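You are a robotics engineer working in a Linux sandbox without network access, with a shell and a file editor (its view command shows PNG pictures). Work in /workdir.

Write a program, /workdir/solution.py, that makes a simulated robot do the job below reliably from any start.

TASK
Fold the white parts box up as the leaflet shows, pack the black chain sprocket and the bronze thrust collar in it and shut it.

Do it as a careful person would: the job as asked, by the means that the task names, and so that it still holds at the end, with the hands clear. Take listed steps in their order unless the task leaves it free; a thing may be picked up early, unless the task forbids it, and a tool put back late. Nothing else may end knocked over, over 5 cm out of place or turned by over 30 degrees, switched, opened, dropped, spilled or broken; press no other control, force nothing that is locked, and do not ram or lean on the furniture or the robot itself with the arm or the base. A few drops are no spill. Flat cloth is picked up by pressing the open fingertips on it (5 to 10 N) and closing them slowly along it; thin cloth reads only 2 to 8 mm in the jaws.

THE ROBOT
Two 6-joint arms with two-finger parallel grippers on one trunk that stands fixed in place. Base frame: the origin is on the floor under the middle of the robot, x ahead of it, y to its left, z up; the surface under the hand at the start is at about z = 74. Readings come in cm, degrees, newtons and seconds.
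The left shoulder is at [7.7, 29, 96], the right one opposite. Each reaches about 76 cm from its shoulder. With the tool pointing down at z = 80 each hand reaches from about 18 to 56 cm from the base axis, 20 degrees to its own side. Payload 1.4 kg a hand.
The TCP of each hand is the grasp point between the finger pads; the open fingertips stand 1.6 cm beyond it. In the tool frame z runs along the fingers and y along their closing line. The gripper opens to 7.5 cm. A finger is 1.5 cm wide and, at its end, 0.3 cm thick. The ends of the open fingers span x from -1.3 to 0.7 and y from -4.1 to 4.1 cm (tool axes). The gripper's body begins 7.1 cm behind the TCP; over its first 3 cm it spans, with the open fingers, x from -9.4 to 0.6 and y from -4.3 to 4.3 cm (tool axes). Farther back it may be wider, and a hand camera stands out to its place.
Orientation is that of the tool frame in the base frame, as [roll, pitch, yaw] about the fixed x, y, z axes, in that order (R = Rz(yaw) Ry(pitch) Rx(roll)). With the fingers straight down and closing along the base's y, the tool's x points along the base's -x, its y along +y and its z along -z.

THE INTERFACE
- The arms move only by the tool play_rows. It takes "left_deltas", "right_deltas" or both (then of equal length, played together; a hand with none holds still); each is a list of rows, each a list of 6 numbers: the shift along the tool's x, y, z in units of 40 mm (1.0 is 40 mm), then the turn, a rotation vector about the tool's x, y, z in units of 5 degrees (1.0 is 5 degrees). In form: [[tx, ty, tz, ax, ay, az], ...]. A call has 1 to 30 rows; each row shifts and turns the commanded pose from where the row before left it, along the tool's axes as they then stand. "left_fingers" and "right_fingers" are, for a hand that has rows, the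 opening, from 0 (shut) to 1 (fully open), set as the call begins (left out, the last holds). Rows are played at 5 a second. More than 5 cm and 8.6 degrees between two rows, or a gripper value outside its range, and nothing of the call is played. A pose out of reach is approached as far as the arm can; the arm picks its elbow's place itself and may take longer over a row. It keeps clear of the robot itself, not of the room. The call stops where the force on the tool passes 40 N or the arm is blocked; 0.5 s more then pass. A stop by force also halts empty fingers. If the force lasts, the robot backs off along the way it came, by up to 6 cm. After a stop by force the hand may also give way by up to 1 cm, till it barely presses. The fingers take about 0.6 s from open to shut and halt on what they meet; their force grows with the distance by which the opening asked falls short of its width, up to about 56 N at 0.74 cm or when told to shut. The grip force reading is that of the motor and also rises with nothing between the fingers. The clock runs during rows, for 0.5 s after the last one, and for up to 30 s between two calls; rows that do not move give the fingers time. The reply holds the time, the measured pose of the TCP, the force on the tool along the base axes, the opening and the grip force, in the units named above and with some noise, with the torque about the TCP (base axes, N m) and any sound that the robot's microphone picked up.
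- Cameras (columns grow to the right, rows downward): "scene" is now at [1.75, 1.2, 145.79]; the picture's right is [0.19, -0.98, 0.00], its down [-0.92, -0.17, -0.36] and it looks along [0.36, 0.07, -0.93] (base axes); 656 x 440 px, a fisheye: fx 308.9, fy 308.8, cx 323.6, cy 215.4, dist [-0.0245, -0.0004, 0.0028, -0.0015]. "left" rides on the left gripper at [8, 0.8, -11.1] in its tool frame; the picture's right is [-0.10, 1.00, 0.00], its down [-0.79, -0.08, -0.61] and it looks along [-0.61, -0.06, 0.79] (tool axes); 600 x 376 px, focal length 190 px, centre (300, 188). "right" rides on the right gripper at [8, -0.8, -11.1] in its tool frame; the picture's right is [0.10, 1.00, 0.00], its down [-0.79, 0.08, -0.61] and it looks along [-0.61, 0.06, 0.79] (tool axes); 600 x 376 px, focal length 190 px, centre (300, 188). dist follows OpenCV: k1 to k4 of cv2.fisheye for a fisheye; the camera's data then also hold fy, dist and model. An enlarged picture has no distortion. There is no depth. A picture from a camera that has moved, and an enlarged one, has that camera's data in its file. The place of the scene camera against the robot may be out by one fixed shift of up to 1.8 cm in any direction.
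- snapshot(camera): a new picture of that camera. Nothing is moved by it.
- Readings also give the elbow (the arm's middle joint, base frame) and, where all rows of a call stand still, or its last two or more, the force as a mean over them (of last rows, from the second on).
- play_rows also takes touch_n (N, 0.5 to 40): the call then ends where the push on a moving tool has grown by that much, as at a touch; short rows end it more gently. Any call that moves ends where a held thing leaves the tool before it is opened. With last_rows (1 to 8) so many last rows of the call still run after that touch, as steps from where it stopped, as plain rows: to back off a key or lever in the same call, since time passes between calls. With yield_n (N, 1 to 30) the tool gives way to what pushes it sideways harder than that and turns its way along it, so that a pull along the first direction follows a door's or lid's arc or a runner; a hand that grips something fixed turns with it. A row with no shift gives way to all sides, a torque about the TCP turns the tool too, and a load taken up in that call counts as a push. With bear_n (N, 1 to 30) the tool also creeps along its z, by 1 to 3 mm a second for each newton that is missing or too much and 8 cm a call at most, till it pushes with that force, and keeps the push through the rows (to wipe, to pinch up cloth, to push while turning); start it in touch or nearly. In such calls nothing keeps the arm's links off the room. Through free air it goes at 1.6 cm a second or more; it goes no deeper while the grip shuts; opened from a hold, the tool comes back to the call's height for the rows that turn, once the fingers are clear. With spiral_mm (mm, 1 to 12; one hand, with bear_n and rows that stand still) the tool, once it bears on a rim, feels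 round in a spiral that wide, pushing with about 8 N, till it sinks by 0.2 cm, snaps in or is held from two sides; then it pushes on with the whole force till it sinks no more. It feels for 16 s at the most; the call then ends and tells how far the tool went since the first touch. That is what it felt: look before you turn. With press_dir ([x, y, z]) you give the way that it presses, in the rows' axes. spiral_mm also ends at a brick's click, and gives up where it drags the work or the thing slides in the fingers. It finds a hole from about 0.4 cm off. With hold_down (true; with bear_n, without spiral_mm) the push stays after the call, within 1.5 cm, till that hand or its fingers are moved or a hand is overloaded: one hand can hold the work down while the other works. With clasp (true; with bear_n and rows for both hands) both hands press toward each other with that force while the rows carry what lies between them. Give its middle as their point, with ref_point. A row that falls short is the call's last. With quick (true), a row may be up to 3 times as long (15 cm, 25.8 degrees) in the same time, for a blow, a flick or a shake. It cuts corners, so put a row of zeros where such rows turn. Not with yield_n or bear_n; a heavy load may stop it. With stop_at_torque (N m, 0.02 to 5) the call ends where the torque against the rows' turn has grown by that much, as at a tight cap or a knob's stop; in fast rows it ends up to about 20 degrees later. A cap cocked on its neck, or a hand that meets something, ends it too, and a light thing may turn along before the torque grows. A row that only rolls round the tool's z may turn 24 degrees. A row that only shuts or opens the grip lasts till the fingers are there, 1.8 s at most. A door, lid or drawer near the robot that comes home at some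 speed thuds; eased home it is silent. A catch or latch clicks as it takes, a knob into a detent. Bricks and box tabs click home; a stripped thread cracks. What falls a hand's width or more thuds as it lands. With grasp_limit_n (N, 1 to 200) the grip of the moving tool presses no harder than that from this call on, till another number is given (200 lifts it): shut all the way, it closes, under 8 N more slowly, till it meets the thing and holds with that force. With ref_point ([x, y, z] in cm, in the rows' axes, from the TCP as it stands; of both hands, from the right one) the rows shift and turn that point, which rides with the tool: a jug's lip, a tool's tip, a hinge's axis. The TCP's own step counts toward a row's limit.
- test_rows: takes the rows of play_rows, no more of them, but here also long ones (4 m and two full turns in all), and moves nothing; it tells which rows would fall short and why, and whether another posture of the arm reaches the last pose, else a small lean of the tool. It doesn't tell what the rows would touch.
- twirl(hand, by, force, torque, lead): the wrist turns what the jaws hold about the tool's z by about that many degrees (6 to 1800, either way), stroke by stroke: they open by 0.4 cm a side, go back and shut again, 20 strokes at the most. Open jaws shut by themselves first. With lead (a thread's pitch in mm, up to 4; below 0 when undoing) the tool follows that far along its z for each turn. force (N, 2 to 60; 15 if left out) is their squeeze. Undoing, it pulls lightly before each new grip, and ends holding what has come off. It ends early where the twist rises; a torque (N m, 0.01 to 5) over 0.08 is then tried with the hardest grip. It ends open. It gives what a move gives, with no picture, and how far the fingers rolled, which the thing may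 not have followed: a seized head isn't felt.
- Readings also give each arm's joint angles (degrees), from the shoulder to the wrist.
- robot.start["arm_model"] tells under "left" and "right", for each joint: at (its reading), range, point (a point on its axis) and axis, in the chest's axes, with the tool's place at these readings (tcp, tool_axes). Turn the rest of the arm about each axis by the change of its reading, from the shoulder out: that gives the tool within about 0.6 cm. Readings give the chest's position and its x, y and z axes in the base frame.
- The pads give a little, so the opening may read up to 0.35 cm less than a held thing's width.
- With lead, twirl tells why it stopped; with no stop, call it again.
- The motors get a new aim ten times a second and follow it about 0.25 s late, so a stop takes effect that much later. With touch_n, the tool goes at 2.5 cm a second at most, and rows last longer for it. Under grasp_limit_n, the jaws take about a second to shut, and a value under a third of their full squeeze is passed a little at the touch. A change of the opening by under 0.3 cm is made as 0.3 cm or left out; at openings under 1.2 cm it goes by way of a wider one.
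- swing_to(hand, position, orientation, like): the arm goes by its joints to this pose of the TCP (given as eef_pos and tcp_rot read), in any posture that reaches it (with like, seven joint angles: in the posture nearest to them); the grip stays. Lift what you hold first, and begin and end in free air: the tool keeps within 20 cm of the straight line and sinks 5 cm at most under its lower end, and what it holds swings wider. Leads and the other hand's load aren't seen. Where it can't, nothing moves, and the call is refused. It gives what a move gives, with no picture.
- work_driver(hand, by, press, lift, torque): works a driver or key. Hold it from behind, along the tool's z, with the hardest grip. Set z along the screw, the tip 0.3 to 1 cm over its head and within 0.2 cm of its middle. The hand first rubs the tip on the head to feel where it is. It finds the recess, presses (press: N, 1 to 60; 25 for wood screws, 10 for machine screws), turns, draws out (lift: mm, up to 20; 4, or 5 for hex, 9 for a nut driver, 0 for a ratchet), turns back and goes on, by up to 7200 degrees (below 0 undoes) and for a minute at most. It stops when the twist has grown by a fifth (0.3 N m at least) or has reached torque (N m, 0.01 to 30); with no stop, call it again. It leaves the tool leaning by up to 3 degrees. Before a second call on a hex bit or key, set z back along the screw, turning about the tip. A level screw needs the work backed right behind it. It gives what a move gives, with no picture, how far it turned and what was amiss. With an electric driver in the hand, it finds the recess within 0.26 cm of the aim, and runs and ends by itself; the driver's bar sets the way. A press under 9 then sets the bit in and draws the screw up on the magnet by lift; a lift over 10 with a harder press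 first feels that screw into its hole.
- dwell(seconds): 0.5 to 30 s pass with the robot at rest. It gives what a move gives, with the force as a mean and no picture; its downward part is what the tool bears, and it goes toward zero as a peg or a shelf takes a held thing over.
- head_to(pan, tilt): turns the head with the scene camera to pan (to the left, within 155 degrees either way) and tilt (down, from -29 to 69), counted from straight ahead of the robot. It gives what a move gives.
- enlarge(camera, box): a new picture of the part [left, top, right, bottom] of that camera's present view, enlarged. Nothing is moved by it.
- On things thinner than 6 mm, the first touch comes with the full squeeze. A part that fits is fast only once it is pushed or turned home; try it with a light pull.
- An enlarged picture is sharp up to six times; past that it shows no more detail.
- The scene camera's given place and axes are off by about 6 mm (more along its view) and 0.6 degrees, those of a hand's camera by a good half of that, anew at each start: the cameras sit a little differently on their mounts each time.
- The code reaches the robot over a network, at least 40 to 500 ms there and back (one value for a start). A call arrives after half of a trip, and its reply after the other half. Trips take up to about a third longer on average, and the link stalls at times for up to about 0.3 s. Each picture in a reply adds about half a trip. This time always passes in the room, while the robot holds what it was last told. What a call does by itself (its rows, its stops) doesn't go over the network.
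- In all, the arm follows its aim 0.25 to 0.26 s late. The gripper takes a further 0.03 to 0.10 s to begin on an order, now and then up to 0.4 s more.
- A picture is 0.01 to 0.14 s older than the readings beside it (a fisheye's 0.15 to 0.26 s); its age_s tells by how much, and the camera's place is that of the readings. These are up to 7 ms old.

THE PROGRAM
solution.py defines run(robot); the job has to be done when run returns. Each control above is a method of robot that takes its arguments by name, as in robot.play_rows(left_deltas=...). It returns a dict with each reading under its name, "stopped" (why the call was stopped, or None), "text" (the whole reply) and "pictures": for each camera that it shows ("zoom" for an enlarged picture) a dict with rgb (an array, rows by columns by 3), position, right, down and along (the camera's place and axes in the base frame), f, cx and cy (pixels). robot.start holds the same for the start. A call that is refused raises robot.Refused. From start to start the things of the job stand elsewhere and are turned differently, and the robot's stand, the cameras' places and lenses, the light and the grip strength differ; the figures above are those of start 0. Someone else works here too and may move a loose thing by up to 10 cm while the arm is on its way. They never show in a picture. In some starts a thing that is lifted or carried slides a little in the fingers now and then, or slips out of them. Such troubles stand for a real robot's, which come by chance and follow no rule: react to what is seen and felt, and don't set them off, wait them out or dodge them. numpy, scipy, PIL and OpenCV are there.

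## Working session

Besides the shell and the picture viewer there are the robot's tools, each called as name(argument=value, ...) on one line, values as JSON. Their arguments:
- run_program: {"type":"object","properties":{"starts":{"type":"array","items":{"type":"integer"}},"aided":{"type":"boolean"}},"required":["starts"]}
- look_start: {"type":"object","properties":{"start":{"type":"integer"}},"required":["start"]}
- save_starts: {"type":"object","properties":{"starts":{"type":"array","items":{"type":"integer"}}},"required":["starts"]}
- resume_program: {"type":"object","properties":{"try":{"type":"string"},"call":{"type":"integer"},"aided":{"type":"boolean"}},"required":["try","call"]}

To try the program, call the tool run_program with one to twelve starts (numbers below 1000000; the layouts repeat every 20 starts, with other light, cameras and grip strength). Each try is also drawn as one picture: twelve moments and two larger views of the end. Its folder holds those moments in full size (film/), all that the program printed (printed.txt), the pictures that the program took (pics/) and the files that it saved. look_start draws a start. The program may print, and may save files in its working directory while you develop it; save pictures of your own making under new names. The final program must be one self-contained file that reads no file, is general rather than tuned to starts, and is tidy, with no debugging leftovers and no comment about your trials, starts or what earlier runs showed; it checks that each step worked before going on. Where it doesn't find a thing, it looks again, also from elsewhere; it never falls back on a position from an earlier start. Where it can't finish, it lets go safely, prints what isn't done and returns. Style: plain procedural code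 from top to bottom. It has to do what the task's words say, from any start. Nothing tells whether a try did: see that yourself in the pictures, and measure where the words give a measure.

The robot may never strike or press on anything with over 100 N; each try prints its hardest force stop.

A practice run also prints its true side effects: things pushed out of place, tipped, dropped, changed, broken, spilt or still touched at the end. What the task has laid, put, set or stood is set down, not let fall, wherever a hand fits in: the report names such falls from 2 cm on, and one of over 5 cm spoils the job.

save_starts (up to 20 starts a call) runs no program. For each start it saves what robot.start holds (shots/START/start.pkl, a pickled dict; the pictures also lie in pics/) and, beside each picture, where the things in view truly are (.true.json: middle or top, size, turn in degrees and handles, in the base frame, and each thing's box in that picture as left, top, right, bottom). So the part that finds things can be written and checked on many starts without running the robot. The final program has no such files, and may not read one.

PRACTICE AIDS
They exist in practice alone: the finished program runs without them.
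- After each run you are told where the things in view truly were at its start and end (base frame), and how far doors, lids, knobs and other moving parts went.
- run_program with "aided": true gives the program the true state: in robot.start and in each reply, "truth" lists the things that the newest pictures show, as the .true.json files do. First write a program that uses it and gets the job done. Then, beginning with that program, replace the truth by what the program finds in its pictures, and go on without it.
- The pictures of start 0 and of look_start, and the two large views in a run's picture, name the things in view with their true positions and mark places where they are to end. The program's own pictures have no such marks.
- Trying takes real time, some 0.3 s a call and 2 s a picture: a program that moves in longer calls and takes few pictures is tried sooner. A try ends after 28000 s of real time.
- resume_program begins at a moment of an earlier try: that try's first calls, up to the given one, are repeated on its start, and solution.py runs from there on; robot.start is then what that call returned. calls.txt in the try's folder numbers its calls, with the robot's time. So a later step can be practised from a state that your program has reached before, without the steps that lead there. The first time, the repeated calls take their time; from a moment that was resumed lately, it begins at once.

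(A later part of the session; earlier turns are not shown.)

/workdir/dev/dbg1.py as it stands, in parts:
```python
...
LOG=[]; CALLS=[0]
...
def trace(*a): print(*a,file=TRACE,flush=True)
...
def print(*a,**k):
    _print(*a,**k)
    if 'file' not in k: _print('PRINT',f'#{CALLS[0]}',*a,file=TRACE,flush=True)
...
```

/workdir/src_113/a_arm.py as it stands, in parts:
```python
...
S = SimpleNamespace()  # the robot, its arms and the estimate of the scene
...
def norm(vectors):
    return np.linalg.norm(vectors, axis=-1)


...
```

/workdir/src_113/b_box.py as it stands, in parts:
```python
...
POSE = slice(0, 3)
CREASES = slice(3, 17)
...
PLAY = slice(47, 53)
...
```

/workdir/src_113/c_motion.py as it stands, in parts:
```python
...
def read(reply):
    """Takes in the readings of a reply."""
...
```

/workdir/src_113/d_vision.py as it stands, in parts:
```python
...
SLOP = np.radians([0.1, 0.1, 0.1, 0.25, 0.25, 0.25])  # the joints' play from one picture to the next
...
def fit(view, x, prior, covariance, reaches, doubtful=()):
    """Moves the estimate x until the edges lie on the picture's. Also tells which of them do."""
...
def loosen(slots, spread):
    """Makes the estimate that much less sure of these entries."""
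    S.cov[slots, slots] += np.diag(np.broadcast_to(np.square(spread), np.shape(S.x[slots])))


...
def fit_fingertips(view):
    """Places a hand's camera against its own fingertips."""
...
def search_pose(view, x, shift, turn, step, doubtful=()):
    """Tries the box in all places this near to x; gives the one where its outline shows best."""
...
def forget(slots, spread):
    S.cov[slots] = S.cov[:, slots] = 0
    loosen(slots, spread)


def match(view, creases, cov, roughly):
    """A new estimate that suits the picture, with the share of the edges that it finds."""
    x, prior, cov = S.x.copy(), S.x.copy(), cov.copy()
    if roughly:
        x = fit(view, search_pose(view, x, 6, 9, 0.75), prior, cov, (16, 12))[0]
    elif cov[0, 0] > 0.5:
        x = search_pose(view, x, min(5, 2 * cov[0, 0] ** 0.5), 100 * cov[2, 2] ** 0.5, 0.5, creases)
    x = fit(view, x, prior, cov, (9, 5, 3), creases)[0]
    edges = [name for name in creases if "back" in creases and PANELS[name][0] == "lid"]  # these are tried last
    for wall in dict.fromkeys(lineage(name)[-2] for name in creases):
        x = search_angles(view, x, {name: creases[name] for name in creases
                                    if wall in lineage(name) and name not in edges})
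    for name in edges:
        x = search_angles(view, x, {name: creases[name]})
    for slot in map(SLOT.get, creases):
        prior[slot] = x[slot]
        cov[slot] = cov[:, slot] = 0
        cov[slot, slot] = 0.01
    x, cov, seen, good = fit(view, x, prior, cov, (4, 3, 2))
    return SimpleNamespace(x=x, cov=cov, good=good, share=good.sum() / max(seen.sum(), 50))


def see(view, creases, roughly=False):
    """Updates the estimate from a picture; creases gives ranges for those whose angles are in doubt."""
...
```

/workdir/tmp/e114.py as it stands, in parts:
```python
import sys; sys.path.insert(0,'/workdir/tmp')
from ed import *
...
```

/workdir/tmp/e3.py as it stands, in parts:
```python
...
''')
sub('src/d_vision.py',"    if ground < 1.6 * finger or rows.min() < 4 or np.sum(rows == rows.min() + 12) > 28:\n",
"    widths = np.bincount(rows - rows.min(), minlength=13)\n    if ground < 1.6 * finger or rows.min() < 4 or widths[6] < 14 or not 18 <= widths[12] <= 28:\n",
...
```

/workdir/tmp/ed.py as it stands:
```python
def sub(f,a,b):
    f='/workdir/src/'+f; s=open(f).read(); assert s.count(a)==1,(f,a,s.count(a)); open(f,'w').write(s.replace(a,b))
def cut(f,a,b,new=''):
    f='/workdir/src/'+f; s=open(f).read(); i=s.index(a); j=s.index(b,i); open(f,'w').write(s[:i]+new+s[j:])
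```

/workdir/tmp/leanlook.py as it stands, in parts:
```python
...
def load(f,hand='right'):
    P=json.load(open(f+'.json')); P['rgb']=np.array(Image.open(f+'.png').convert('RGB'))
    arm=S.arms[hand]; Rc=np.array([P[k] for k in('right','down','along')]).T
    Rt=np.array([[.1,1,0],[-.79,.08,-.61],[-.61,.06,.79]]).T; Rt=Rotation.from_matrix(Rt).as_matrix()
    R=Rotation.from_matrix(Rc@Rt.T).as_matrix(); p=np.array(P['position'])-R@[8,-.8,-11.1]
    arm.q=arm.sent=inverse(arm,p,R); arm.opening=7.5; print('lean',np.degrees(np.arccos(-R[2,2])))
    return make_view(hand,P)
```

```bash
cd /workdir; cat > tmp/rollstat.py <<'EOF'
import re,glob,sys,numpy as np
for run in sys.argv[1:]:
  for f in sorted(glob.glob(f'runs/{run}_start*/trace.txt')):
    L=open(f).read().split('\n')
    a=[i for i,l in enumerate(L) if 'CHECKPOINT 7' in l]
    if not a: continue
    L=L[a[0]:]
    k=[i for i,l in enumerate(L) if 'raise_front' in l]
    if not k: continue
    looks=[l for l in L[:k[0]] if l.strip().startswith('look')][-2:]
    dp=[re.search(r'#\d+ (\w) ok.*dpose \[(.*?)\] (\S+)',l).groups() for l in looks]
    d=[np.r_[np.array(x[1].split(),float),float(x[2])] for x in dp]
    B=lambda l:(lambda m:np.array([float(m[1]),float(m[2]),float(m[4])]))(re.search(r'B\[(.*?), (.*?), (.*?)\],(-?\d+)',l))
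    fr=lambda l:' '.join((re.search(n+r'=(-?\d+)',l) or [0,'0'])[1] for n in('front','top','inner'))
    ro=[l for l in L[k[0]:] if 'roll_over' in l][:3]
    print(f[5:17],dp[0][0],'mismatch',np.round(d[0]-d[1],1),'hold shift',np.round(B(L[k[0]])-B(looks[1]),1),'raise shift',np.round(B(L[k[2]])-B(L[k[0]]),1),'|',fr(L[k[2]]),'|',' | '.join(fr(l) for l in ro))
EOF
python3 tmp/rollstat.py 112 113 114; grep "look\|mount" runs/114_start151/trace.txt | sed 's/  */ /g' | cut -c1-75 | head -44
```

```text
112_start150 r mismatch [-0.1  0.1  0. ] hold shift [0. 0. 0.] raise shift [-0.1  0.   0. ] | 62 9 38 | 90 8 35 | 90 18 54 | 90 19 80
112_start152 r mismatch [0. 0. 0.] hold shift [0.2 0.  0. ] raise shift [-0.1  0.   0. ] | 63 8 36 | 90 8 34 | 90 14 53 | 90 14 81
112_start154 r mismatch [-0.   0.1 -0.1] hold shift [-0.1  0.   0. ] raise shift [-0.1  0.1  0. ] | 67 7 32 | 90 12 38 | 90 31 45 | 90 55 46
112_start157 r mismatch [0.  0.1 0. ] hold shift [ 0.  -0.1  0. ] raise shift [ 0.   0.1 -1. ] | 65 8 35 | 90 10 36 | 90 23 50 | 90 39 57
112_start158 l mismatch [-0.1 -0.1 -0.1] hold shift [0.2 0.1 0. ] raise shift [-0.1 -0.2  1. ] | 61 9 39 | 90 8 35 | 90 14 55 | 90 14 81
112_start159 r mismatch [-0.1  0.   0. ] hold shift [0.1 0.  0. ] raise shift [0. 0. 0.] | 60 9 38 | 90 7 34 | 90 14 54 | 90 14 82
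112_start161 r mismatch [ 0.   0.  -0.1] hold shift [ 0.1 -0.1 -1. ] raise shift [0. 0. 0.] | 60 9 38 | 90 7 33 | 90 17 52 | 90 17 78
112_start162 r mismatch [-0.1  0.1 -0.1] hold shift [0. 0. 0.] raise shift [-0.1  0.1 -1. ] | 62 9 35 | 90 9 34 | 90 20 50 | 90 31 64
112_start164 r mismatch [-0.1  0.1  0. ] hold shift [ 0.1 -0.1  0. ] raise shift [-0.1  0.1 -1. ] | 63 8 34 | 90 10 36 | 90 24 48 | 90 45 51
112_start165 r mismatch [-0.1  0.  -0.1] hold shift [0. 0. 0.] raise shift [-0.1  0.1  0. ] | 60 9 40 | 90 6 34 | 90 14 53 | 90 14 80
112_start168 r mismatch [0.  0.  0.1] hold shift [ 0.2  0.  -1. ] raise shift [0.  0.1 0. ] | 62 9 37 | 90 7 33 | 90 14 51 | 90 14 81
112_start169 r mismatch [-0.1  0.   0.1] hold shift [0. 0. 0.] raise shift [ 0.   0.1 -1. ] | 63 8 33 | 90 10 35 | 90 25 46 | 90 46 49
113_start143 r mismatch [0. 0. 0.] hold shift [0.  0.1 0. ] raise shift [-0.1  0.   0. ] | 62 9 35 | 90 10 35 | 90 26 48 | 90 46 50
113_start146 r mismatch [0.  0.1 0. ] hold shift [0.1 0.  0. ] raise shift [-0.1  0.1  0. ] | 63 8 37 | 90 8 34 | 90 20 51 | 90 26 69
113_start147 r mismatch [0. 0. 0.] hold shift [-0.1  0.   0. ] raise shift [ 0.   0.1 -1. ] | 62 9 35 | 90 10 36 | 90 24 48 | 90 43 53
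113_start151 r mismatch [0. 0. 0.] hold shift [0.1 0.  0. ] raise shift [0.  0.1 0. ] | 62 9 36 | 90 9 35 | 90 24 48 | 90 44 50
113_start153 r mismatch [-0.1  0.1  0. ] hold shift [0. 0. 0.] raise shift [-0.1  0.1 -1. ] | 61 8 35 | 90 7 33 | 90 15 50 | 90 23 74
113_start154 r mismatch [0. 0. 0.] hold shift [0.1 0.  0. ] raise shift [-0.1  0.1 -1. ] | 61 9 39 | 90 8 35 | 90 15 54 | 90 15 78
113_start155 r mismatch [0. 0. 0.] hold shift [0. 0. 0.] raise shift [0. 0. 0.] | 63 9 36 | 90 9 35 | 90 22 50 | 90 30 66
113_start156 r mismatch [-0.1  0.   0.1] hold shift [0. 0. 0.] raise shift [ 0.  0. -1.] | 65 8 35 | 90 10 37 | 90 20 52 | 90 25 74
113_start157 r mismatch [-0.1  0.   0. ] hold shift [ 0.  -0.1  0. ] raise shift [-0.5  1.  -6. ] | 56 8 32 | 89 6 30 | 90 18 48 | 90 29 65
113_start160 r mismatch [-0.1  0.   0.1] hold shift [ 0.1  0.  -1. ] raise shift [0.  0.1 0. ] | 62 9 37 | 90 9 36 | 90 19 54 | 90 20 78
113_start165 r mismatch [-0.1  0.1 -0.1] hold shift [ 0.2  0.  -1. ] raise shift [-0.7  1.1 -7. ] | 46 11 43 | 79 8 37 | 90 9 40 | 90 14 66
113_start168 r mismatch [-0.1  0.   0. ] hold shift [0.1 0.  0. ] raise shift [-0.1  0.  -1. ] | 64 9 36 | 90 8 33 | 90 16 52 | 90 18 76
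114_start143 r mismatch [0.  0.1 0. ] hold shift [ 0.1 -0.1 -1. ] raise shift [0.  0.1 0. ] | 61 8 34 | 90 10 35 | 90 26 46 | 90 49 47
114_start144 r mismatch [-0.1  0.   0. ] hold shift [0. 0. 0.] raise shift [-0.1  0.1 -1. ] | 61 9 38 | 90 7 34 | 90 25 54 | 90 41 65
114_start147 r mismatch [0.1 0.  0. ] hold shift [-0.1  0.   0. ] raise shift [0. 0. 0.] | 62 9 36 | 90 9 35 | 90 22 49 | 90 38 56
114_start150 r mismatch [-0.1  0.1  0.1] hold shift [-0.1  0.   0. ] raise shift [0.  0.1 0. ] | 62 9 38 | 90 8 34 | 90 17 53 | 90 19 78
114_start151 r mismatch [1.1 0.9 1.2] hold shift [0.4 0.  0. ] raise shift [-0.5  0.8 -6. ] | 44 12 43 | 58 13 63 | 67 9 70 | 35 8 64
114_start152 r mismatch [-0.1  0.   0. ] hold shift [0.1 0.  0. ] raise shift [0.  0.1 0. ] | 62 9 37 | 90 7 32 | 90 14 52 | 90 14 80
114_start155 r mismatch [0.  0.1 0. ] hold shift [0. 0. 0.] raise shift [0. 0. 0.] | 64 9 35 | 90 9 34 | 90 21 50 | 90 37 59
114_start156 r mismatch [-0.1  0.   0.1] hold shift [0. 0. 0.] raise shift [0. 0. 0.] | 65 8 34 | 90 10 36 | 90 24 51 | 90 29 68
114_start157 r mismatch [0.  0.1 0. ] hold shift [ 0.3  0.  -1. ] raise shift [0. 0. 0.] | 64 8 35 | 90 9 36 | 90 24 50 | 90 29 68
114_start161 r mismatch [ 0.   0.  -0.1] hold shift [0. 0. 0.] raise shift [ 0.  0. -1.] | 63 8 36 | 90 8 34 | 90 20 51 | 90 22 73
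114_start165 r mismatch [-0.1  0.1  0. ] hold shift [0.1 0.  0. ] raise shift [-0.1  0.1 -1. ] | 60 9 38 | 90 7 34 | 90 15 53 | 90 14 82
114_start168 r mismatch [0.  0.1 0. ] hold shift [ 0.  -0.1  0. ] raise shift [0.  0.1 0. ] | 63 9 36 | 90 8 33 | 90 18 51 | 90 23 71
 look 0 #4 s ok=True 221/0.94 dpose [-0.1 -0.7] -0.3 {} 0.3s B[28.4, 18.3, 
 look 1 #8 l ok=True 183/0.99 dpose [-1. -0.7] -0.2 {} 0.1s B[28.4, 18.3, 7
 look 2 #10 l ok=True 101/0.96 dpose [-1.2 -0.7] -0.1 {} 0.2s B[28.4, 18.3,
 look 3 #12 l ok=True 146/1.00 dpose [-1.2 -0.4] -0.3 {} 0.1s B[28.4, 18.3,
 look 4 #14 l ok=True 74/0.86 dpose [-1.6 -0.3] -0.4 {} 0.2s B[28.4, 18.3, 
 look 5 #17 r ok=True 221/1.00 dpose [0.6 0.8] 2.2 {} 0.2s B[28.4, 18.3, 74
 look 6 #19 r ok=True 63/0.95 dpose [0.7 0.8] 1.5 {} 0.1s B[28.4, 18.3, 74.
 look 7 #21 r ok=True 213/1.00 dpose [0.6 0.8] 2.3 {} 0.1s B[28.4, 18.3, 74
 look 8 #23 r ok=True 48/0.80 dpose [0.6 0.8] 1.9 {} 0.1s B[28.4, 18.3, 74.
mount [-0.06 0.28 0.45] [-0.25 0.12 0.01] [-0.83 -0.98 0.18 3.19 -1.57 -1.2
mount [ 0.36 0.32 -0.12] [-0.31 0.04 0.05] [ 1.87 -1.15 -0.65 -4.51 0.61 -1
 look 9 #74 l ok=True 64/1.00 dpose [-1. 0.1] 0.4 {} 0.2s B[28.4, 18.3, 74.
 look 10 #81 l ok=True 117/1.00 dpose [-1.3 0.1] 0.8 {} 0.1s B[38.0, 17.5, 
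 look 11 #83 l ok=True 177/1.00 dpose [-1.4 0.1] 0.8 {} 0.1s B[38.0, 17.5, 
 look 12 #95 l ok=True 171/1.00 dpose [-1.5 -0. ] 0.8 {} 0.3s inner=21 B[38
 look 13 #97 l ok=True 144/1.00 dpose [-1.6 0. ] 0.8 {} 0.1s inner=21 B[38.
 look 14 #107 l ok=True 130/1.00 dpose [-1.5 0. ] 0.3 {} 0.3s inner=21 B[37
 look 15 #119 l ok=True 122/1.00 dpose [-1.5 0.1] 0.4 {} 0.4s inner=21 s+=1
 look 16 #131 l ok=True 112/1.00 dpose [-1.5 0.1] 0.1 {} 0.4s inner=21 s+=2
 look 17 #143 l ok=True 100/0.96 dpose [-1.3 0. ] 0.6 {} 0.5s inner=21 s+=2
 look 18 #157 l ok=True 91/0.92 dpose [-1.5 -0. ] 0.2 {} 0.5s inner=21 s+=3
 look 19 #171 l ok=True 75/0.95 dpose [-1.6 0.1] 0.7 {} 0.4s inner=21 s+=71
 look 20 #182 l ok=True 97/0.83 dpose [-1.6 0.2] 1.0 {} 0.4s inner=21 s+=80
 look 21 #184 l ok=True 58/0.88 dpose [-1.5 0.1] 1.0 {} 0.1s inner=21 s+=80
 look 22 #190 l ok=True 115/0.97 dpose [-1.5 0.1] 1.1 {} 0.3s inner=21 s+=8
 look 23 #192 l ok=True 126/0.92 dpose [-1.5 0. ] 1.1 {} 0.1s inner=21 s+=8
 look 24 #200 l ok=True 127/0.93 dpose [-1.6 -0. ] 1.1 {} 0.4s inner=21 s+=
 look 25 #211 l ok=True 126/0.93 dpose [-1.5 -0. ] 0.4 {} 0.4s inner=21 s-=
 look 26 #224 l ok=True 134/0.97 dpose [-1.5 0.1] 1.1 {} 0.4s inner=21 s-=3
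 look 27 #237 l ok=True 132/0.97 dpose [-1.4 0.1] 1.1 {} 0.4s inner=21 s-=6
 look 28 #248 l ok=True 104/0.92 dpose [-1.5 0. ] 1.0 {} 0.4s inner=21 s-=7
 look 29 #252 r ok=True 146/0.88 dpose [0. 1.4] 3.0 {} 0.2s inner=21 s-=79 
 look 30 #255 l ok=True 69/1.00 dpose [-1.4 0.4] 1.5 {} 0.2s inner=21 s-=79
 look 31 #261 l ok=True 92/0.98 dpose [-1.4 0.2] 0.9 {} 0.2s inner=21 s-=79
 look 32 #264 r ok=True 154/0.90 dpose [0.2 1.2] 2.9 {} 0.2s inner=21 s-=79
 look 33 #280 r ok=True 139/1.00 dpose [0.6 1.2] 2.5 {} 0.4s inner=21 s-=79
 look 34 #282 r ok=True 176/0.96 dpose [0.8 1.4] 2.6 {} 0.1s inner=21 s-=79
 look 35 #297 r ok=True 167/0.94 dpose [0.7 1.3] 2.5 {} 0.3s inner=21 s-=79
 look 36 #300 l ok=True 95/1.00 dpose [-0.7 0.5] 1.8 {} 0.2s s-=79 e--=86 s
 look 37 #316 l ok=True 118/0.96 dpose [-0.9 0.6] 2.0 {} 0.4s s-=80 e--=86 
 look 38 #318 l ok=True 156/0.95 dpose [-1. 0.6] 1.6 {} 0.1s s-=80 e--=86 e
 look 39 #333 l ok=True 159/0.95 dpose [-1. 0.4] 1.7 {} 0.3s s-=80 e--=86 e
 look 40 #336 r ok=True 199/0.95 dpose [0.5 1.5] 3.5 {} 0.1s inner=21 s-=80
 look 41 #339 l ok=True 145/0.92 dpose [-0.6 0.6] 2.3 {} 0.2s inner=21 s-=8
```

```bash
cd /workdir; grep -n "def savelog" -B22 -A8 dev/dbg1.py | cut -c1-230; ls runs/114_start151 | head -20; ls dev tmp | tr '\n' ' ' | cut -c1-1500
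for f in runs/114_start*/trace.txt; do echo -n "${f:5:12} "; grep "stand_front:[34]" $f | head -4 | sed 's/.*F \[/F[/; s/ op .* front=/ front=/; s/ top.*B\[/ B[/; s/ inner.*B\[/ B[/; s/  */ /g' | tr '\n' ' '; echo; done
```

```text
22-def true_x():
23-    x=S.x.copy(); T=getattr(S,'truth',{}); b=T.get('white parts box')
24-    for n,t in TN.items():
25-        if 'white parts box '+t in T: x[SLOT[n]]=np.radians(T['white parts box '+t]['now'])
26-    if b: x[:3]=b['centre'][0],b['centre'][1],np.radians(b['yaw'])
27-    else:
28-        _,_,ax,pv=panel_frames(np.r_[0,0,0,x[3:]])
29-        for n in ('back','front','lid','inner','flap'):
30-            t=T.get('white parts box '+TN[n])
31-            if t:
32-                k=NAMES.index(n); x[2]=np.arctan2(t['axis'][1],t['axis'][0])-np.arctan2(ax[k][1],ax[k][0]); x[:2]=t['pivot'][:2]-(spin(2,x[2])@pv[k])[:2]; break
33-    if x[SLOT['front']]<0.8 and 'white parts box wall top' in T and 'white parts box inner wall' in T: x[SLOT['inner']]+=x[SLOT['top']]; x[SLOT['top']]=0
34-    x[2]=S.x[2]+(x[2]-S.x[2]+np.pi)%(2*np.pi)-np.pi
35-    return x
36-def state():
37-    T=getattr(S,'truth',{}); b=T.get('white parts box')
38-    return ' '.join(f"{short(n)}={T['white parts box '+t]['now']:.0f}" for n,t in TN.items() if 'white parts box '+t in T and abs(T['white parts box '+t]['now'])>1.5)+(f" B{b['centre']},{b['yaw']:.0f},{b['tilt']}" if b else '')
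39-TRACE=open('trace.txt','w')
40-def trace(*a): print(*a,file=TRACE,flush=True)
41-def say(tag,out=False):
42-    trace('==',f'{S.time:.0f} #{CALLS[0]}',tag,state())
43-    if out: print(f'{S.time:.0f} #{CALLS[0]}',tag,state())
44:def savelog(): pickle.dump((S.arms,LOG,S.table_edge),open('log.pkl','wb'))
45-def parts_state(arm):
46-    T=getattr(S,'truth',{}); return f"tip {pose_at(arm,arm.q)[0].round(1)} est {np.round(S.parts,1).tolist()} "+' '.join(f"{k[:3]}{T[k]['centre']}t{T[k].get('tilt')}" for k in ('black chain sprocket','bronze thrust collar') if 
47-_play=play
48-def play(arm,aims,**k):
49-    try: r=None; _play(arm,aims,**k); r=True
50-    except Failed as e: r=False; err=e
51-    f=sys._getframe(1)
52-    while f.f_code.co_name in('move','glide','<listcomp>','play'): f=f.f_back
calls.txt
ck_0.pkl
ck_1.pkl
ck_2.pkl
ck_3.pkl
ck_4.pkl
ck_5.pkl
ck_6.pkl
ck_7.pkl
film
film.png
log.pkl
pics
printed.txt
scenes.pkl
solution.py
trace.txt
dev: col.py dbg0.py dbg1.py k0.py k1.py v0.py x0.py  tmp: a.png a0.png a24.png a58.png ac.py all.sh all.txt an.py an2.py an3.py an4.py an5.py an6.py aside_mc.py b.png bench.png cal.pkl cal1.py cal2.py cal3.py d1.py d2.pkl d2.py d3.py disc_ev.py disc_set.py discs.pkl dr.py dr2.py dry_0.txt dry_1.txt dry_10.txt dry_11.txt dry_12.txt dry_13.txt dry_14.txt dry_15.txt dry_16.txt dry_17.txt dry_18.txt dry_19.txt dry_2.txt dry_3.txt dry_4.txt dry_5.txt dry_6.txt dry_7.txt dry_8.txt dry_9.txt e.py e1.py e114.py e2.py e3.py e4.py e5.py e6.py e_prise.py ears.py ed.py ed1.py ed2.py ed3.py ed4.py ed5.py ed6.py f.sh f1.py f2.py f3.py final_094.py final_103.py final_105.py final_109.py first_look.py fitout.py fl.py g.py g.sh g_fold_sweep.py in1.py lay.py leanlook.py lid.py lid2.py lidchk.py ll2.py ll3.py m0.png m1.png m1.py m2.py map.py new.txt o.txt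 o1 o1.txt o2 o2.txt o_045_0.png o_045_1.png o_045_2.png o_045_3.png o_045_4.png o_045_5.png o_045_6.png o_045_7.png o_045_8.png o_045_9.png o_046_0.png o_046_1.png o_046_2.png o_046_3.png o_046_4.png o_048_5.png o_048_6.png o_048_7.png o_048_8.png o_048_9.png old.txt old_fold.py ops1.py ops2.py ops3.py ops4.py ov.py p.sh plate.py prstat.py prstat2.py q.py r.py r1.py r118.py rect.py roll.sh rollstat.py room.json run_all.py run_force.py run_from.py run_lid.py run_lid2.py run_lid3.py run_lid4.py run_lid_main.py run_new.py run_r2.py run_r3.py run_r4.py run_r5.py run_reroll.py run_roll.py s1.py seq.py seq2.py seq3.py seq4.py sheet.py slot.py stat5.
114_start143 F[-2. -2. 2.] front=51 B[36.2, 6.2, 74.1],-11,0 F[-3. -5. 1.] front=75 B[36.2, 6.2, 74.1],-11,0 F[-3. -3. 2.] front=51 B[36.4, 6.3, 74.1],-11,0 F[-2. -5. 1.] front=76 B[36.4, 6.3, 74.1],-11,0 
114_start144 F[-3. -3. 3.] front=55 B[33.7, 6.2, 74.1],-2,0 F[-3. -5. 2.] front=76 B[33.7, 6.2, 74.1],-2,0 F[-2. -3. 3.] front=54 B[33.8, 6.3, 74.1],-2,0 F[-3. -6. 2.] front=76 B[33.8, 6.3, 74.1],-2,0 
114_start147 F[-2. -3. 4.] front=52 B[35.8, 1.7, 74.1],-11,0 F[-3. -4. 2.] front=77 B[35.8, 1.7, 74.1],-11,0 F[-3. -3. 3.] front=50 B[35.8, 1.8, 74.1],-11,0 F[-3. -4. 2.] front=78 B[35.8, 1.8, 74.1],-11,0 
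114_start150 F[-2. -3. 3.] front=56 B[37.1, 2.8, 74.1],-4,0 F[-3. -5. 2.] front=79 B[37.1, 2.8, 74.1],-4,0 F[-3. -3. 2.] front=53 B[37.2, 2.9, 74.1],-4,0 F[-4. -5. 2.] front=78 B[37.2, 2.9, 74.1],-4,0 
114_start151 F[-3. -6. 6.] front=31 B[35.6, 3.4, 74.1],-5,0 F[-4. -5. 1.] front=59 B[35.6, 3.4, 74.1],-5,0 F[-3. -7. 6.] front=31 B[35.6, 3.6, 74.1],-7,0 F[-2. -5. 1.] front=58 B[35.6, 3.6, 74.1],-7,0 
114_start152 F[ 0. -2. 3.] front=56 B[38.9, -3.0, 74.1],-1,0 F[-0. -3. -2.] front=78 B[38.9, -3.0, 74.1],-1,0 F[-0. -2. 2.] front=52 B[38.7, -2.8, 74.1],-1,0 F[-0. -3. -2.] front=78 B[38.7, -2.8, 74.2],-1,0 
114_start155 F[-3. -4. 2.] front=52 B[36.2, 3.4, 74.1],-2,0 F[-4. -4. 2.] front=79 B[36.2, 3.4, 74.1],-2,0 F[-3. -2. 2.] front=52 B[36.1, 3.5, 74.1],-2,0 F[-4. -5. 2.] front=80 B[36.1, 3.5, 74.1],-2,0 
114_start156 F[-2. -2. 2.] front=52 B[38.1, 0.2, 74.1],-5,0 F[-3. -5. 2.] front=79 B[38.1, 0.2, 74.1],-5,0 F[-2. -2. 2.] front=51 B[38.1, 0.4, 74.1],-5,0 F[-3. -4. 2.] front=80 B[38.1, 0.4, 74.1],-5,0 
114_start157 F[-3. -3. 3.] front=59 B[40.1, 0.5, 74.1],-10,0 F[-4. -5. 0.] front=78 B[40.1, 0.5, 74.2],-10,0 F[-3. -3. 3.] front=56 B[40.3, 0.5, 74.1],-9,0 F[-4. -5. 1.] front=78 B[40.3, 0.5, 74.2],-9,0 
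114_start161 F[-3. -4. 2.] front=53 B[35.4, 2.1, 74.1],-6,0 F[-4. -5. 2.] front=80 B[35.4, 2.1, 74.1],-6,0 F[-3. -2. 3.] front=52 B[35.5, 2.3, 74.1],-6,0 F[-3. -4. 1.] front=80 B[35.5, 2.3, 74.1],-6,0 
114_start165 F[-3. -2. 2.] front=56 B[33.3, 4.6, 74.1],-1,0 F[-3. -4. 2.] front=77 B[33.3, 4.6, 74.1],-1,0 F[-3. -2. 2.] front=52 B[33.3, 4.8, 74.1],-1,0 F[-3. -4. 1.] front=76 B[33.3, 4.8, 74.1],-1,0 
114_start168 F[ 1. -1. 3.] front=54 B[39.0, -0.1, 74.1],-1,0 F[-2. -4. 0.] front=75 B[39.0, -0.1, 74.2],-1,0 F[ 2. -1. 2.] front=51 B[39.0, -0.1, 74.1],-1,0 F[-3. -4. 1.] front=78 B[39.0, -0.1, 74.1],-1,0 
```

```bash
cd /workdir; grep -n "LOG" dev/*.py | cut -c1-260; grep -n "^def see" -A12 dev/dbg1.py | cut -c1-240; cat tmp/seq4.py | head -30
```

```text
dev/dbg1.py:2:LOG=[]; CALLS=[0]
dev/dbg1.py:44:def savelog(): pickle.dump((S.arms,LOG,S.table_edge),open('log.pkl','wb'))
dev/dbg1.py:58:    x0,c0=S.x.copy(),S.cov.copy(); t=time.time(); ok=_see(view,creases,roughly); xt=true_x(); d=S.x-xt; LOG.append((view,x0.copy(),c0.copy(),creases,xt,roughly))
dev/dbg1.py:60:    msg=f"  look {len(LOG)-1} #{CALLS[0]} {view.name[0]} ok={ok} {S.good.sum() if ok else 0}/{S.share if ok else 0:.2f} dpose {d[:2].round(1)} {np.degrees(d[2]):.1f} {wrong} {time.time()-t:.1f}s "+state(); trace(msg)
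dev/k1.py:3:S={}; HANDS=('left','right'); LOG=[]
dev/k1.py:82:def savelog(): pickle.dump((S['robot'].start['arm_model'],S['robot'].start['chest position'],LOG),open('log.pkl','wb'))
57:def see(view,creases,roughly=False):
58-    x0,c0=S.x.copy(),S.cov.copy(); t=time.time(); ok=_see(view,creases,roughly); xt=true_x(); d=S.x-xt; LOG.append((view,x0.copy(),c0.copy(),creases,xt,roughly))
59-    wrong={short(n):round(float(np.degrees(d[SLOT[n]])),1) for n in NAMES[1:] if abs(d[SLOT[n]])>0.035}
60-    msg=f"  look {len(LOG)-1} #{CALLS[0]} {view.name[0]} ok={ok} {S.good.sum() if ok else 0}/{S.share if ok else 0:.2f} dpose {d[:2].round(1)} {np.degrees(d[2]):.1f} {wrong} {time.time()-t:.1f}s "+state(); trace(msg)
61-    if AIDED and (not ok and S.cov[0,0]>2.2 or ok and  (norm(d[:2])>3 or abs(d[2])>0.08 or abs(np.delete(d,[SLOT['top'],SLOT['inner']])[3:15]).max()>0.15)):
62-        trace('VISION RESET'); S.x,S.cov=x0,c0; S.x[:17]=xt[:17]; S.x[:2]+=getattr(S,'off',0); S.x[PLAY]=0; forget(POSE,[.3,.3,.02]); forget(CREASES,.02); forget(PLAY,0.003)
63-        S.x,S.cov,_,S.good=fit(view,S.x,S.x,S.cov,(8,5,3,2)); S.share=0; return True
64-    if ok: S.off=d[:2]
65-    return ok
66-AIDED=True; RETRY=False; SCENE_TAGS=(); SCENES=[]
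67-def keep_scene():
68-    v=overview(10,62); SCENES.append((v,S.x.copy(),S.cov.copy(),true_x(),list(S.parts),S.table_edge,S.table_end,S.leaflet)); pickle.dump((S.arms,SCENES),open('scenes.pkl','wb'))
69-_print=print
import re,glob,sys
for d in sorted(sum([glob.glob(f'runs/{int(r):03d}_start*') for r in sys.argv[1:]],[])):
    L=open(d+'/trace.txt').read().split('\n')
    i=[k for k,l in enumerate(L) if 'raise_front:8' in l]
    if not i: continue
    i=i[0]; g=lambda l,n:(re.search(r' '+re.escape(n)+r'=(-?\d+)',l) or [0,'--'])[1]
    B=lambda l:(re.search(r'B\[([^\]]*)\],(-?\d+),(\d+)',l) or [0,'0,0,0','0','-'])
    F=lambda l:re.search(r'F \[([^\]]*)\]',l).group(1).replace('.','').split()
    D=lambda l:re.search(r' d \[([^\]]*)\]',l).group(1).split()
    h=[l for l in L[:i] if 'hold_sides' in l][-1]; r=[l for l in L[i:] if 'roll_over:9' in l][:7]
    s=f"{d[5:]:12} {L[i].split()[2]} s {g(h,'s-')}/{g(h,'s+')} e {g(h,'e--')}/{g(h,'e+-')} | f{g(L[i],'front')} i{g(L[i],'inner')} t{B(L[i])[3]} "
    for l in r[:4]: s+=f"| f{g(l,'front')} r{g(l,'top')}+{g(l,'inner')} e{g(l,'e--')}/{g(l,'e+-')} t{B(l)[3]} Fy{F(l)[1]} "
    s+=' dz '+' '.join(D(l)[2] for l in r[2:])
    print(s)
```

```bash
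cd /workdir; cat > tmp/cal4.py <<'EOF'
# replay the calibration looks; report the shares of each match
import sys,pickle,glob,numpy as np
src=''.join(open(f).read() for f in sorted(glob.glob('src/[a-y]_*.py')))
exec(src)
_match=match
def match(*a):
    m=_match(*a); SH.append(round(m.share,2)); return m
for d in sys.argv[1:]:
    S.arms,LOG,S.table_edge=pickle.load(open(d+'/log.pkl','rb'))
    idx=[k for k,l in enumerate(LOG) if l[0].name!='scene'][:8]
    S.x,S.cov=LOG[idx[0]][1].copy(),LOG[idx[0]][2].copy(); out=[]; found={'left':0,'right':0}
    for n,k in enumerate(idx):
        view,x0,c0,cr,xt,ro=LOG[k]; SH=[]
        if n: fit_fingertips(view)
        ok=see(view,{},roughly=found[view.name]<2); found[view.name]+=ok; e=S.x-xt
        out.append(f"{view.name[0]}{'' if ok else '!'}{'/'.join(map(str,SH))}({e[0]:.1f},{e[1]:.1f})")
    print(d[5:],' '.join(out),flush=True)
EOF
time python3 tmp/cal4.py runs/114_start*
```

```text
114_start143 l0.99(-0.8,-0.4) l0.93(-0.8,-0.2) l0.99(-0.9,-0.3) l0.98(-1.0,-0.3) r1.0(-0.5,0.3) r0.92(-0.5,0.3) r1.0(-0.5,0.4) r1.0(-0.4,0.4)
114_start144 l1.0(0.1,0.2) l0.94(0.3,0.3) l0.87(0.3,0.4) l0.44/0.88(0.0,-0.4) r1.0(0.1,-0.2) r0.95(0.1,-0.2) r1.0(0.1,-0.0) r!0.64/0.66(0.1,-0.0)
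114_start147 l0.99(-0.0,0.0) l0.9(-0.1,0.1) l0.97(0.1,0.2) l1.0(0.0,0.2) r1.0(0.3,0.8) r0.85(0.3,0.8) r1.0(0.3,0.8) r1.0(0.3,0.9)
114_start150 l0.99(-0.1,0.2) l0.69/0.8(0.1,-0.1) l0.92(-0.0,0.2) l0.79/0.99(-0.5,-0.3) r0.99(-0.7,-0.3) r0.79/0.79(-0.5,-0.1) r0.99(-0.5,0.2) r0.98(-0.5,0.2)
114_start151 l0.99(-1.0,-0.7) l0.68/0.96(-0.9,-1.0) l1.0(-0.8,-0.6) l0.38/0.86(-1.4,-1.3) r0.67/1.0(1.0,0.5) r0.95(1.0,0.5) r1.0(0.9,0.5) r0.64/0.8(0.7,0.5)
114_start152 l1.0(-0.2,-0.1) l0.96(-0.3,-0.2) l1.0(-0.3,-0.2) l1.0(-0.4,-0.3) r0.98(-0.4,-0.1) r0.81(-0.4,-0.1) r0.98(-0.4,-0.0) r0.96(-0.4,-0.1)
114_start155 l0.99(-0.2,-0.3) l0.92(-0.0,-0.2) l1.0(0.1,0.0) l0.96(-0.1,0.1) r0.99(-0.2,-0.0) r1.0(-0.3,-0.1) r0.99(-0.2,-0.0) r1.0(-0.3,-0.1)
114_start156 l0.98(-0.7,-0.3) l0.89(-0.7,-0.0) l0.99(-0.7,-0.1) l0.95(-0.9,-0.1) r0.99(-0.9,-0.0) r0.88(-0.8,-0.0) r1.0(-0.8,0.0) r1.0(-0.8,-0.0)
114_start157 l0.99(-0.4,0.5) l0.96(-0.7,0.3) l1.0(-0.8,-0.2) l0.85(-1.1,-0.2) r0.95(-1.1,-0.1) r1.0(-1.1,-0.2) r0.94(-1.2,-0.2) r0.59/0.87(-1.6,-0.1)
114_start161 l0.98(-0.6,-0.4) l0.88(-0.7,0.0) l0.91(-0.4,0.2) l0.05/0.94(-0.7,-0.7) r1.0(0.2,0.3) r1.0(0.3,0.5) r1.0(0.3,0.6) r1.0(0.4,0.7)
114_start165 l1.0(2.9,0.0) l0.88(3.2,-0.3) l1.0(3.3,-0.7) l1.0(3.2,-0.7) r0.92(3.1,-1.2) r!0.64/0.66(3.1,-1.2) r0.96(3.3,-1.1) r!0.42/0.46/0.46(3.3,-1.1)
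114_start168 l0.99(-0.9,-0.1) l0.96(-0.9,-0.2) l1.0(-0.9,0.1) l0.85(-1.0,0.2) r0.99(-0.9,0.2) r1.0(-0.9,0.2) r0.99(-0.9,0.2) r1.0(-1.0,0.2)
real	0m12.532s
user	0m23.975s
sys	0m0.469s
```

```bash
cd /workdir; cat > tmp/cal5.py <<'EOF'
import sys,pickle,glob,numpy as np
exec(''.join(open(f).read() for f in sorted(glob.glob('src/[a-y]_*.py'))))
def seeA(view):
    S.x[PLAY]=0; forget(PLAY,SLOP); SH=[]
    best=match(view,{},S.cov,True); SH.append(best.share)
    if best.share<0.8:
        keep=S.cov.copy(); loosen(PLAY,5*SLOP); unmoved=S.cov.copy(); loosen(POSE,[1.5,1.5,0.07])
        if V=='A': m=match(view,{},unmoved,True)
        else:
            m=match(view,{},S.cov,True); SH.append(m.share)
            x,cov,seen,good=fit(view,m.x,S.x,keep if V=='B' else unmoved,(4,3,2)); m=SimpleNamespace(x=x,cov=cov,share=good.sum()/max(seen.sum(),50))
        SH.append(m.share); best=max(best,m,key=lambda f:f.share); S.cov=keep
    if best.share<0.68: return False,SH
    S.x,S.cov=best.x,best.cov; return True,SH
V=sys.argv[1]
for d in sys.argv[2:]:
    S.arms,LOG,S.table_edge=pickle.load(open(d+'/log.pkl','rb'))
    idx=[k for k,l in enumerate(LOG) if l[0].name!='scene'][:8]
    S.x,S.cov=LOG[idx[0]][1].copy(),LOG[idx[0]][2].copy(); out=[]
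    for n,k in enumerate(idx):
        view,x0,c0,cr,xt,ro=LOG[k]
        if n: fit_fingertips(view)
        ok,SH=seeA(view); e=S.x-xt
        if len(SH)>1: out.append(f"{n}{'' if ok else '!'}:{'/'.join('%.2f'%s for s in SH)}")
    # the two looks before the roll, each with the box free
    xc,cc=S.x.copy(),S.cov.copy(); two=[k for k in range(9,len(LOG)-1) if LOG[k][0].name!=LOG[k+1][0].name and 'scene' not in (LOG[k][0].name,LOG[k+1][0].name) and norm(LOG[k][4][:2]-LOG[k+1][4][:2])<0.15][:3]
    mis=[]
    for k in two:
        E=[]
        for j in (k,k+1):
            view,x0,c0,cr,xt,ro=LOG[j]; S.x,S.cov=xc.copy(),cc.copy(); S.x[:17]=LOG[j+1][1][:17] if j+1<len(LOG) and j==k else x0[:17]; S.x[3:17]=xt[3:17]; S.x[:3]=xt[:3]+(xc-LOG[idx[0]][4])[:3]
            forget(POSE,[1.5,1.5,.07]); forget(CREASES,.02); see(view,{}); E.append((S.x-xt)[:2])
        mis.append(norm(E[0]-E[1]))
    print(d[5:],f'e({e[0]:.1f},{e[1]:.1f}) mismatch',np.round(mis,1),' '.join(out),flush=True)
EOF
(OMP_NUM_THREADS=1 python3 tmp/cal5.py A runs/11[34]_start* > tmp/o1 2>&1 &  OMP_NUM_THREADS=1 python3 tmp/cal5.py B runs/11[34]_start* > tmp/o2 2>&1; wait); cat tmp/o1; echo; cat tmp/o2
```

```text
113_start143 e(-0.5,0.4) mismatch [0.5 0.2 0.2] 
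113_start146 e(0.5,-0.3) mismatch [0.2 0.3 0.3] 
113_start147 e(0.3,0.9) mismatch [0.3 0.2 0.3] 
113_start151 e(-1.5,-0.4) mismatch [2.6 1.2 3.3] 4!:0.49/0.49 5!:0.56/0.52 6!:0.61/0.61 7!:0.19/0.25
113_start153 e(-0.6,-0.3) mismatch [0.1 0.1 0.4] 5:0.77/0.77
113_start154 e(0.0,-0.3) mismatch [0.1 0.5 0.5] 
113_start155 e(-0.3,-0.2) mismatch [0.4 0.1 0.4] 
113_start156 e(-0.8,-0.1) mismatch [0.3 0.4 0. ] 5:0.49/0.94 7:0.56/1.00
113_start157 e(-1.2,-0.2) mismatch [0.2 0.6 0.6] 7:0.60/0.87
113_start160 e(0.9,0.1) mismatch [0.3 0.4 0.3] 
113_start165 e(2.9,-1.2) mismatch [0.5 1.  0.5] 5!:0.66/0.66 7!:0.38/0.42
113_start168 e(-1.0,0.1) mismatch [0.3 0.4 0. ] 
114_start143 e(-0.4,0.4) mismatch [0.4 0.1 0.1] 
114_start144 e(0.2,0.3) mismatch [1.  1.  0.5] 3:0.44/0.80 7!:0.64/0.66
114_start147 e(0.3,0.9) mismatch [0.3 0.3 0.2] 
114_start150 e(-0.2,0.2) mismatch [0.9 0.7 0.7] 1:0.69/0.74 3:0.77/0.78
114_start151 e(0.3,0.2) mismatch [1.1 0.7 1. ] 1:0.68/0.96 3!:0.38/0.62 4!:0.49/0.51 5!:0.64/0.67
114_start152 e(-0.4,-0.1) mismatch [0.2 0.3 0.2] 
114_start155 e(-0.3,-0.1) mismatch [0.3 0.2 0.4] 
114_start156 e(-0.8,-0.0) mismatch [0.2 0.1 0.2] 
114_start157 e(-1.2,-0.2) mismatch [0.2 0.5 0.5] 7:0.59/0.87
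114_start161 e(0.5,0.8) mismatch [1.  0.7 1.1] 3:0.67/0.69
114_start165 e(3.0,-1.2) mismatch [0.5 0.7 0.4] 5!:0.64/0.66 7!:0.46/0.46
114_start168 e(-1.0,0.2) mismatch [0.3 0.5 0. ] 

113_start143 e(-0.5,0.4) mismatch [0.5 0.2 0.2] 
113_start146 e(0.5,-0.3) mismatch [0.2 0.3 0.3] 
113_start147 e(0.3,0.9) mismatch [0.3 0.2 0.3] 
113_start151 e(-0.5,0.6) mismatch [0.3 0.5 0.4] 4:0.49/1.00/1.00
113_start153 e(-0.6,-0.3) mismatch [0.1 0.1 0.4] 5:0.77/0.77/0.77
113_start154 e(0.0,-0.3) mismatch [0.1 0.5 0.5] 
113_start155 e(-0.3,-0.2) mismatch [0.4 0.1 0.4] 
113_start156 e(-0.8,-0.0) mismatch [0.3 0.4 0.1] 5!:0.49/0.94/0.49 7!:0.57/1.00/0.57
113_start157 e(-1.3,-0.3) mismatch [0.2 0.5 0.4] 7:0.60/0.87/0.93
113_start160 e(0.9,0.1) mismatch [0.3 0.4 0.3] 
113_start165 e(2.9,-1.2) mismatch [0.5 1.  0.5] 5!:0.66/0.64/0.66 7!:0.38/0.42/0.38
113_start168 e(-1.0,0.1) mismatch [0.3 0.4 0. ] 
114_start143 e(-0.4,0.4) mismatch [0.4 0.1 0.1] 
114_start144 e(0.2,0.3) mismatch [1.  1.  0.5] 3!:0.44/0.88/0.44 7!:0.64/0.66/0.64
114_start147 e(0.3,0.9) mismatch [0.3 0.3 0.2] 
114_start150 e(-0.2,0.6) mismatch [0.7 1.3 0.8] 1:0.69/0.80/0.69 3:0.77/0.99/0.77
114_start151 e(-0.6,0.8) mismatch [0.6 0.6 0.6] 1:0.68/0.96/0.94 3!:0.38/0.86/0.38 4:0.49/1.00/1.00
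114_start152 e(-0.4,-0.1) mismatch [0.2 0.3 0.2] 
114_start155 e(-0.3,-0.1) mismatch [0.3 0.2 0.4] 
114_start156 e(-0.8,-0.0) mismatch [0.2 0.1 0.2] 
114_start157 e(-1.2,-0.2) mismatch [0.2 0.5 0.6] 7!:0.59/0.87/0.59
114_start161 e(0.5,0.7) mismatch [1.  0.7 1.1] 3!:0.67/0.94/0.67
114_start165 e(3.0,-1.2) mismatch [0.5 0.7 0.4] 5!:0.64/0.66/0.64 7!:0.46/0.46/0.46
114_start168 e(-1.0,0.2) mismatch [0.3 0.5 0. ] 
```

```bash
cd /workdir; cp src/d_vision.py tmp/d_vision_114.py; OMP_NUM_THREADS=1 python3 tmp/cal4.py runs/11[23]_start* > tmp/o1 2>&1
python3 - <<'EOF'
import sys; sys.path.insert(0,'/workdir/tmp')
from ed import *
sub('d_vision.py','''        x = fit(view, search_pose(view, x, 6, 9, 0.75), prior, cov, (16, 12))[0]
''','''        loose = cov + np.diag(np.r_[1.5, 1.5, 0.07, np.zeros(len(x) - 3)] ** 2)
        x = fit(view, search_pose(view, x, 6, 9, 0.75), prior, loose, (16, 12, 9, 5))[0]
''')
EOF
OMP_NUM_THREADS=1 python3 tmp/cal4.py runs/11[234]_start* > tmp/o2 2>&1; sed 's/([^)]*)//g' tmp/o1 | grep "/\|!"; echo; sed 's/([^)]*)//g' tmp/o2 | grep "/\|!"; grep 151 tmp/o1 tmp/o2
```

```text
112_start150 l0.99 l0.73/0.8 l0.97 l0.95 r0.99 r0.8 r0.99 r1.0
112_start164 l1.0 l0.97 l1.0 l0.88 r1.0 r0.95 r1.0 r0.76/0.76
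112_start165 l1.0 l0.44/0.85 l1.0 l0.01/1.0 r0.9 r!0.64/0.64 r0.97 r!0.44/0.44/0.44
112_start169 l1.0 l0.71/0.91 l1.0 l0.91 r0.99 r0.91 r1.0 r0.93
113_start151 l0.99 l0.83 l1.0 l0.86 r0.49/1.0 r0.95 r1.0 r0.67/0.79
113_start153 l1.0 l0.9 l1.0 l0.96 r1.0 r0.77/0.77 r1.0 r0.96
113_start156 l0.99 l0.89 l0.99 l0.95 r0.99 r0.49/0.94 r1.0 r0.62/1.0
113_start157 l1.0 l0.96 l1.0 l0.84 r0.94 r1.0 r0.93 r0.6/0.87
113_start165 l0.99 l0.88 l1.0 l1.0 r0.92 r!0.66/0.64 r0.97 r!0.42/0.42/0.42

112_start150 l0.99 l0.73/0.8 l0.97 l0.95 r0.99 r0.8 r0.99 r1.0
112_start164 l1.0 l0.97 l1.0 l0.88 r1.0 r0.95 r1.0 r0.76/0.76
112_start165 l1.0 l0.44/0.85 l1.0 l0.01/1.0 r0.9 r!0.64/0.64 r0.97 r!0.44/0.44/0.44
112_start169 l1.0 l0.71/0.91 l1.0 l0.91 r0.99 r0.91 r1.0 r0.93
113_start151 l0.99 l0.83 l1.0 l0.86 r0.49/1.0 r0.95 r1.0 r0.67/0.79
113_start153 l1.0 l0.9 l1.0 l0.96 r1.0 r0.77/0.77 r1.0 r0.96
113_start156 l0.99 l0.89 l0.99 l0.95 r0.99 r0.49/0.94 r1.0 r0.62/1.0
113_start157 l1.0 l0.96 l1.0 l0.84 r0.94 r1.0 r0.93 r0.6/0.87
113_start165 l0.99 l0.88 l1.0 l1.0 r0.92 r!0.66/0.64 r0.97 r!0.42/0.42/0.42
114_start144 l1.0 l0.94 l0.87 l0.44/0.88 r1.0 r0.95 r1.0 r!0.64/0.66
114_start150 l0.99 l0.69/0.8 l0.92 l0.79/0.99 r0.99 r0.79/0.79 r0.99 r0.98
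114_start151 l0.99 l0.68/0.96 l1.0 l0.38/0.86 r0.46/1.0 r0.95 r1.0 r0.64/0.8
114_start157 l0.99 l0.96 l1.0 l0.85 r0.95 r1.0 r0.94 r0.59/0.87
114_start161 l0.98 l0.88 l0.91 l0.05/0.94 r1.0 r1.0 r1.0 r1.0
114_start165 l1.0 l0.88 l1.0 l1.0 r0.92 r!0.64/0.66 r0.96 r!0.42/0.46/0.46
tmp/o1:113_start151 l0.99(-1.0,-0.7) l0.83(-1.2,-0.7) l1.0(-1.2,-0.4) l0.86(-1.5,-0.4) r0.49/1.0(0.7,0.5) r0.95(0.8,0.6) r1.0(0.6,0.7) r0.67/0.79(0.4,0.8)
tmp/o2:113_start151 l0.99(-1.0,-0.7) l0.83(-1.2,-0.7) l1.0(-1.2,-0.4) l0.86(-1.5,-0.4) r0.49/1.0(0.7,0.5) r0.95(0.8,0.6) r1.0(0.6,0.7) r0.67/0.79(0.4,0.8)
tmp/o2:114_start151 l0.99(-1.0,-0.7) l0.68/0.96(-0.9,-1.0) l1.0(-0.8,-0.6) l0.38/0.86(-1.4,-1.3) r0.46/1.0(1.0,0.5) r0.95(1.0,0.5) r1.0(0.9,0.5) r0.64/0.8(0.7,0.5)
```

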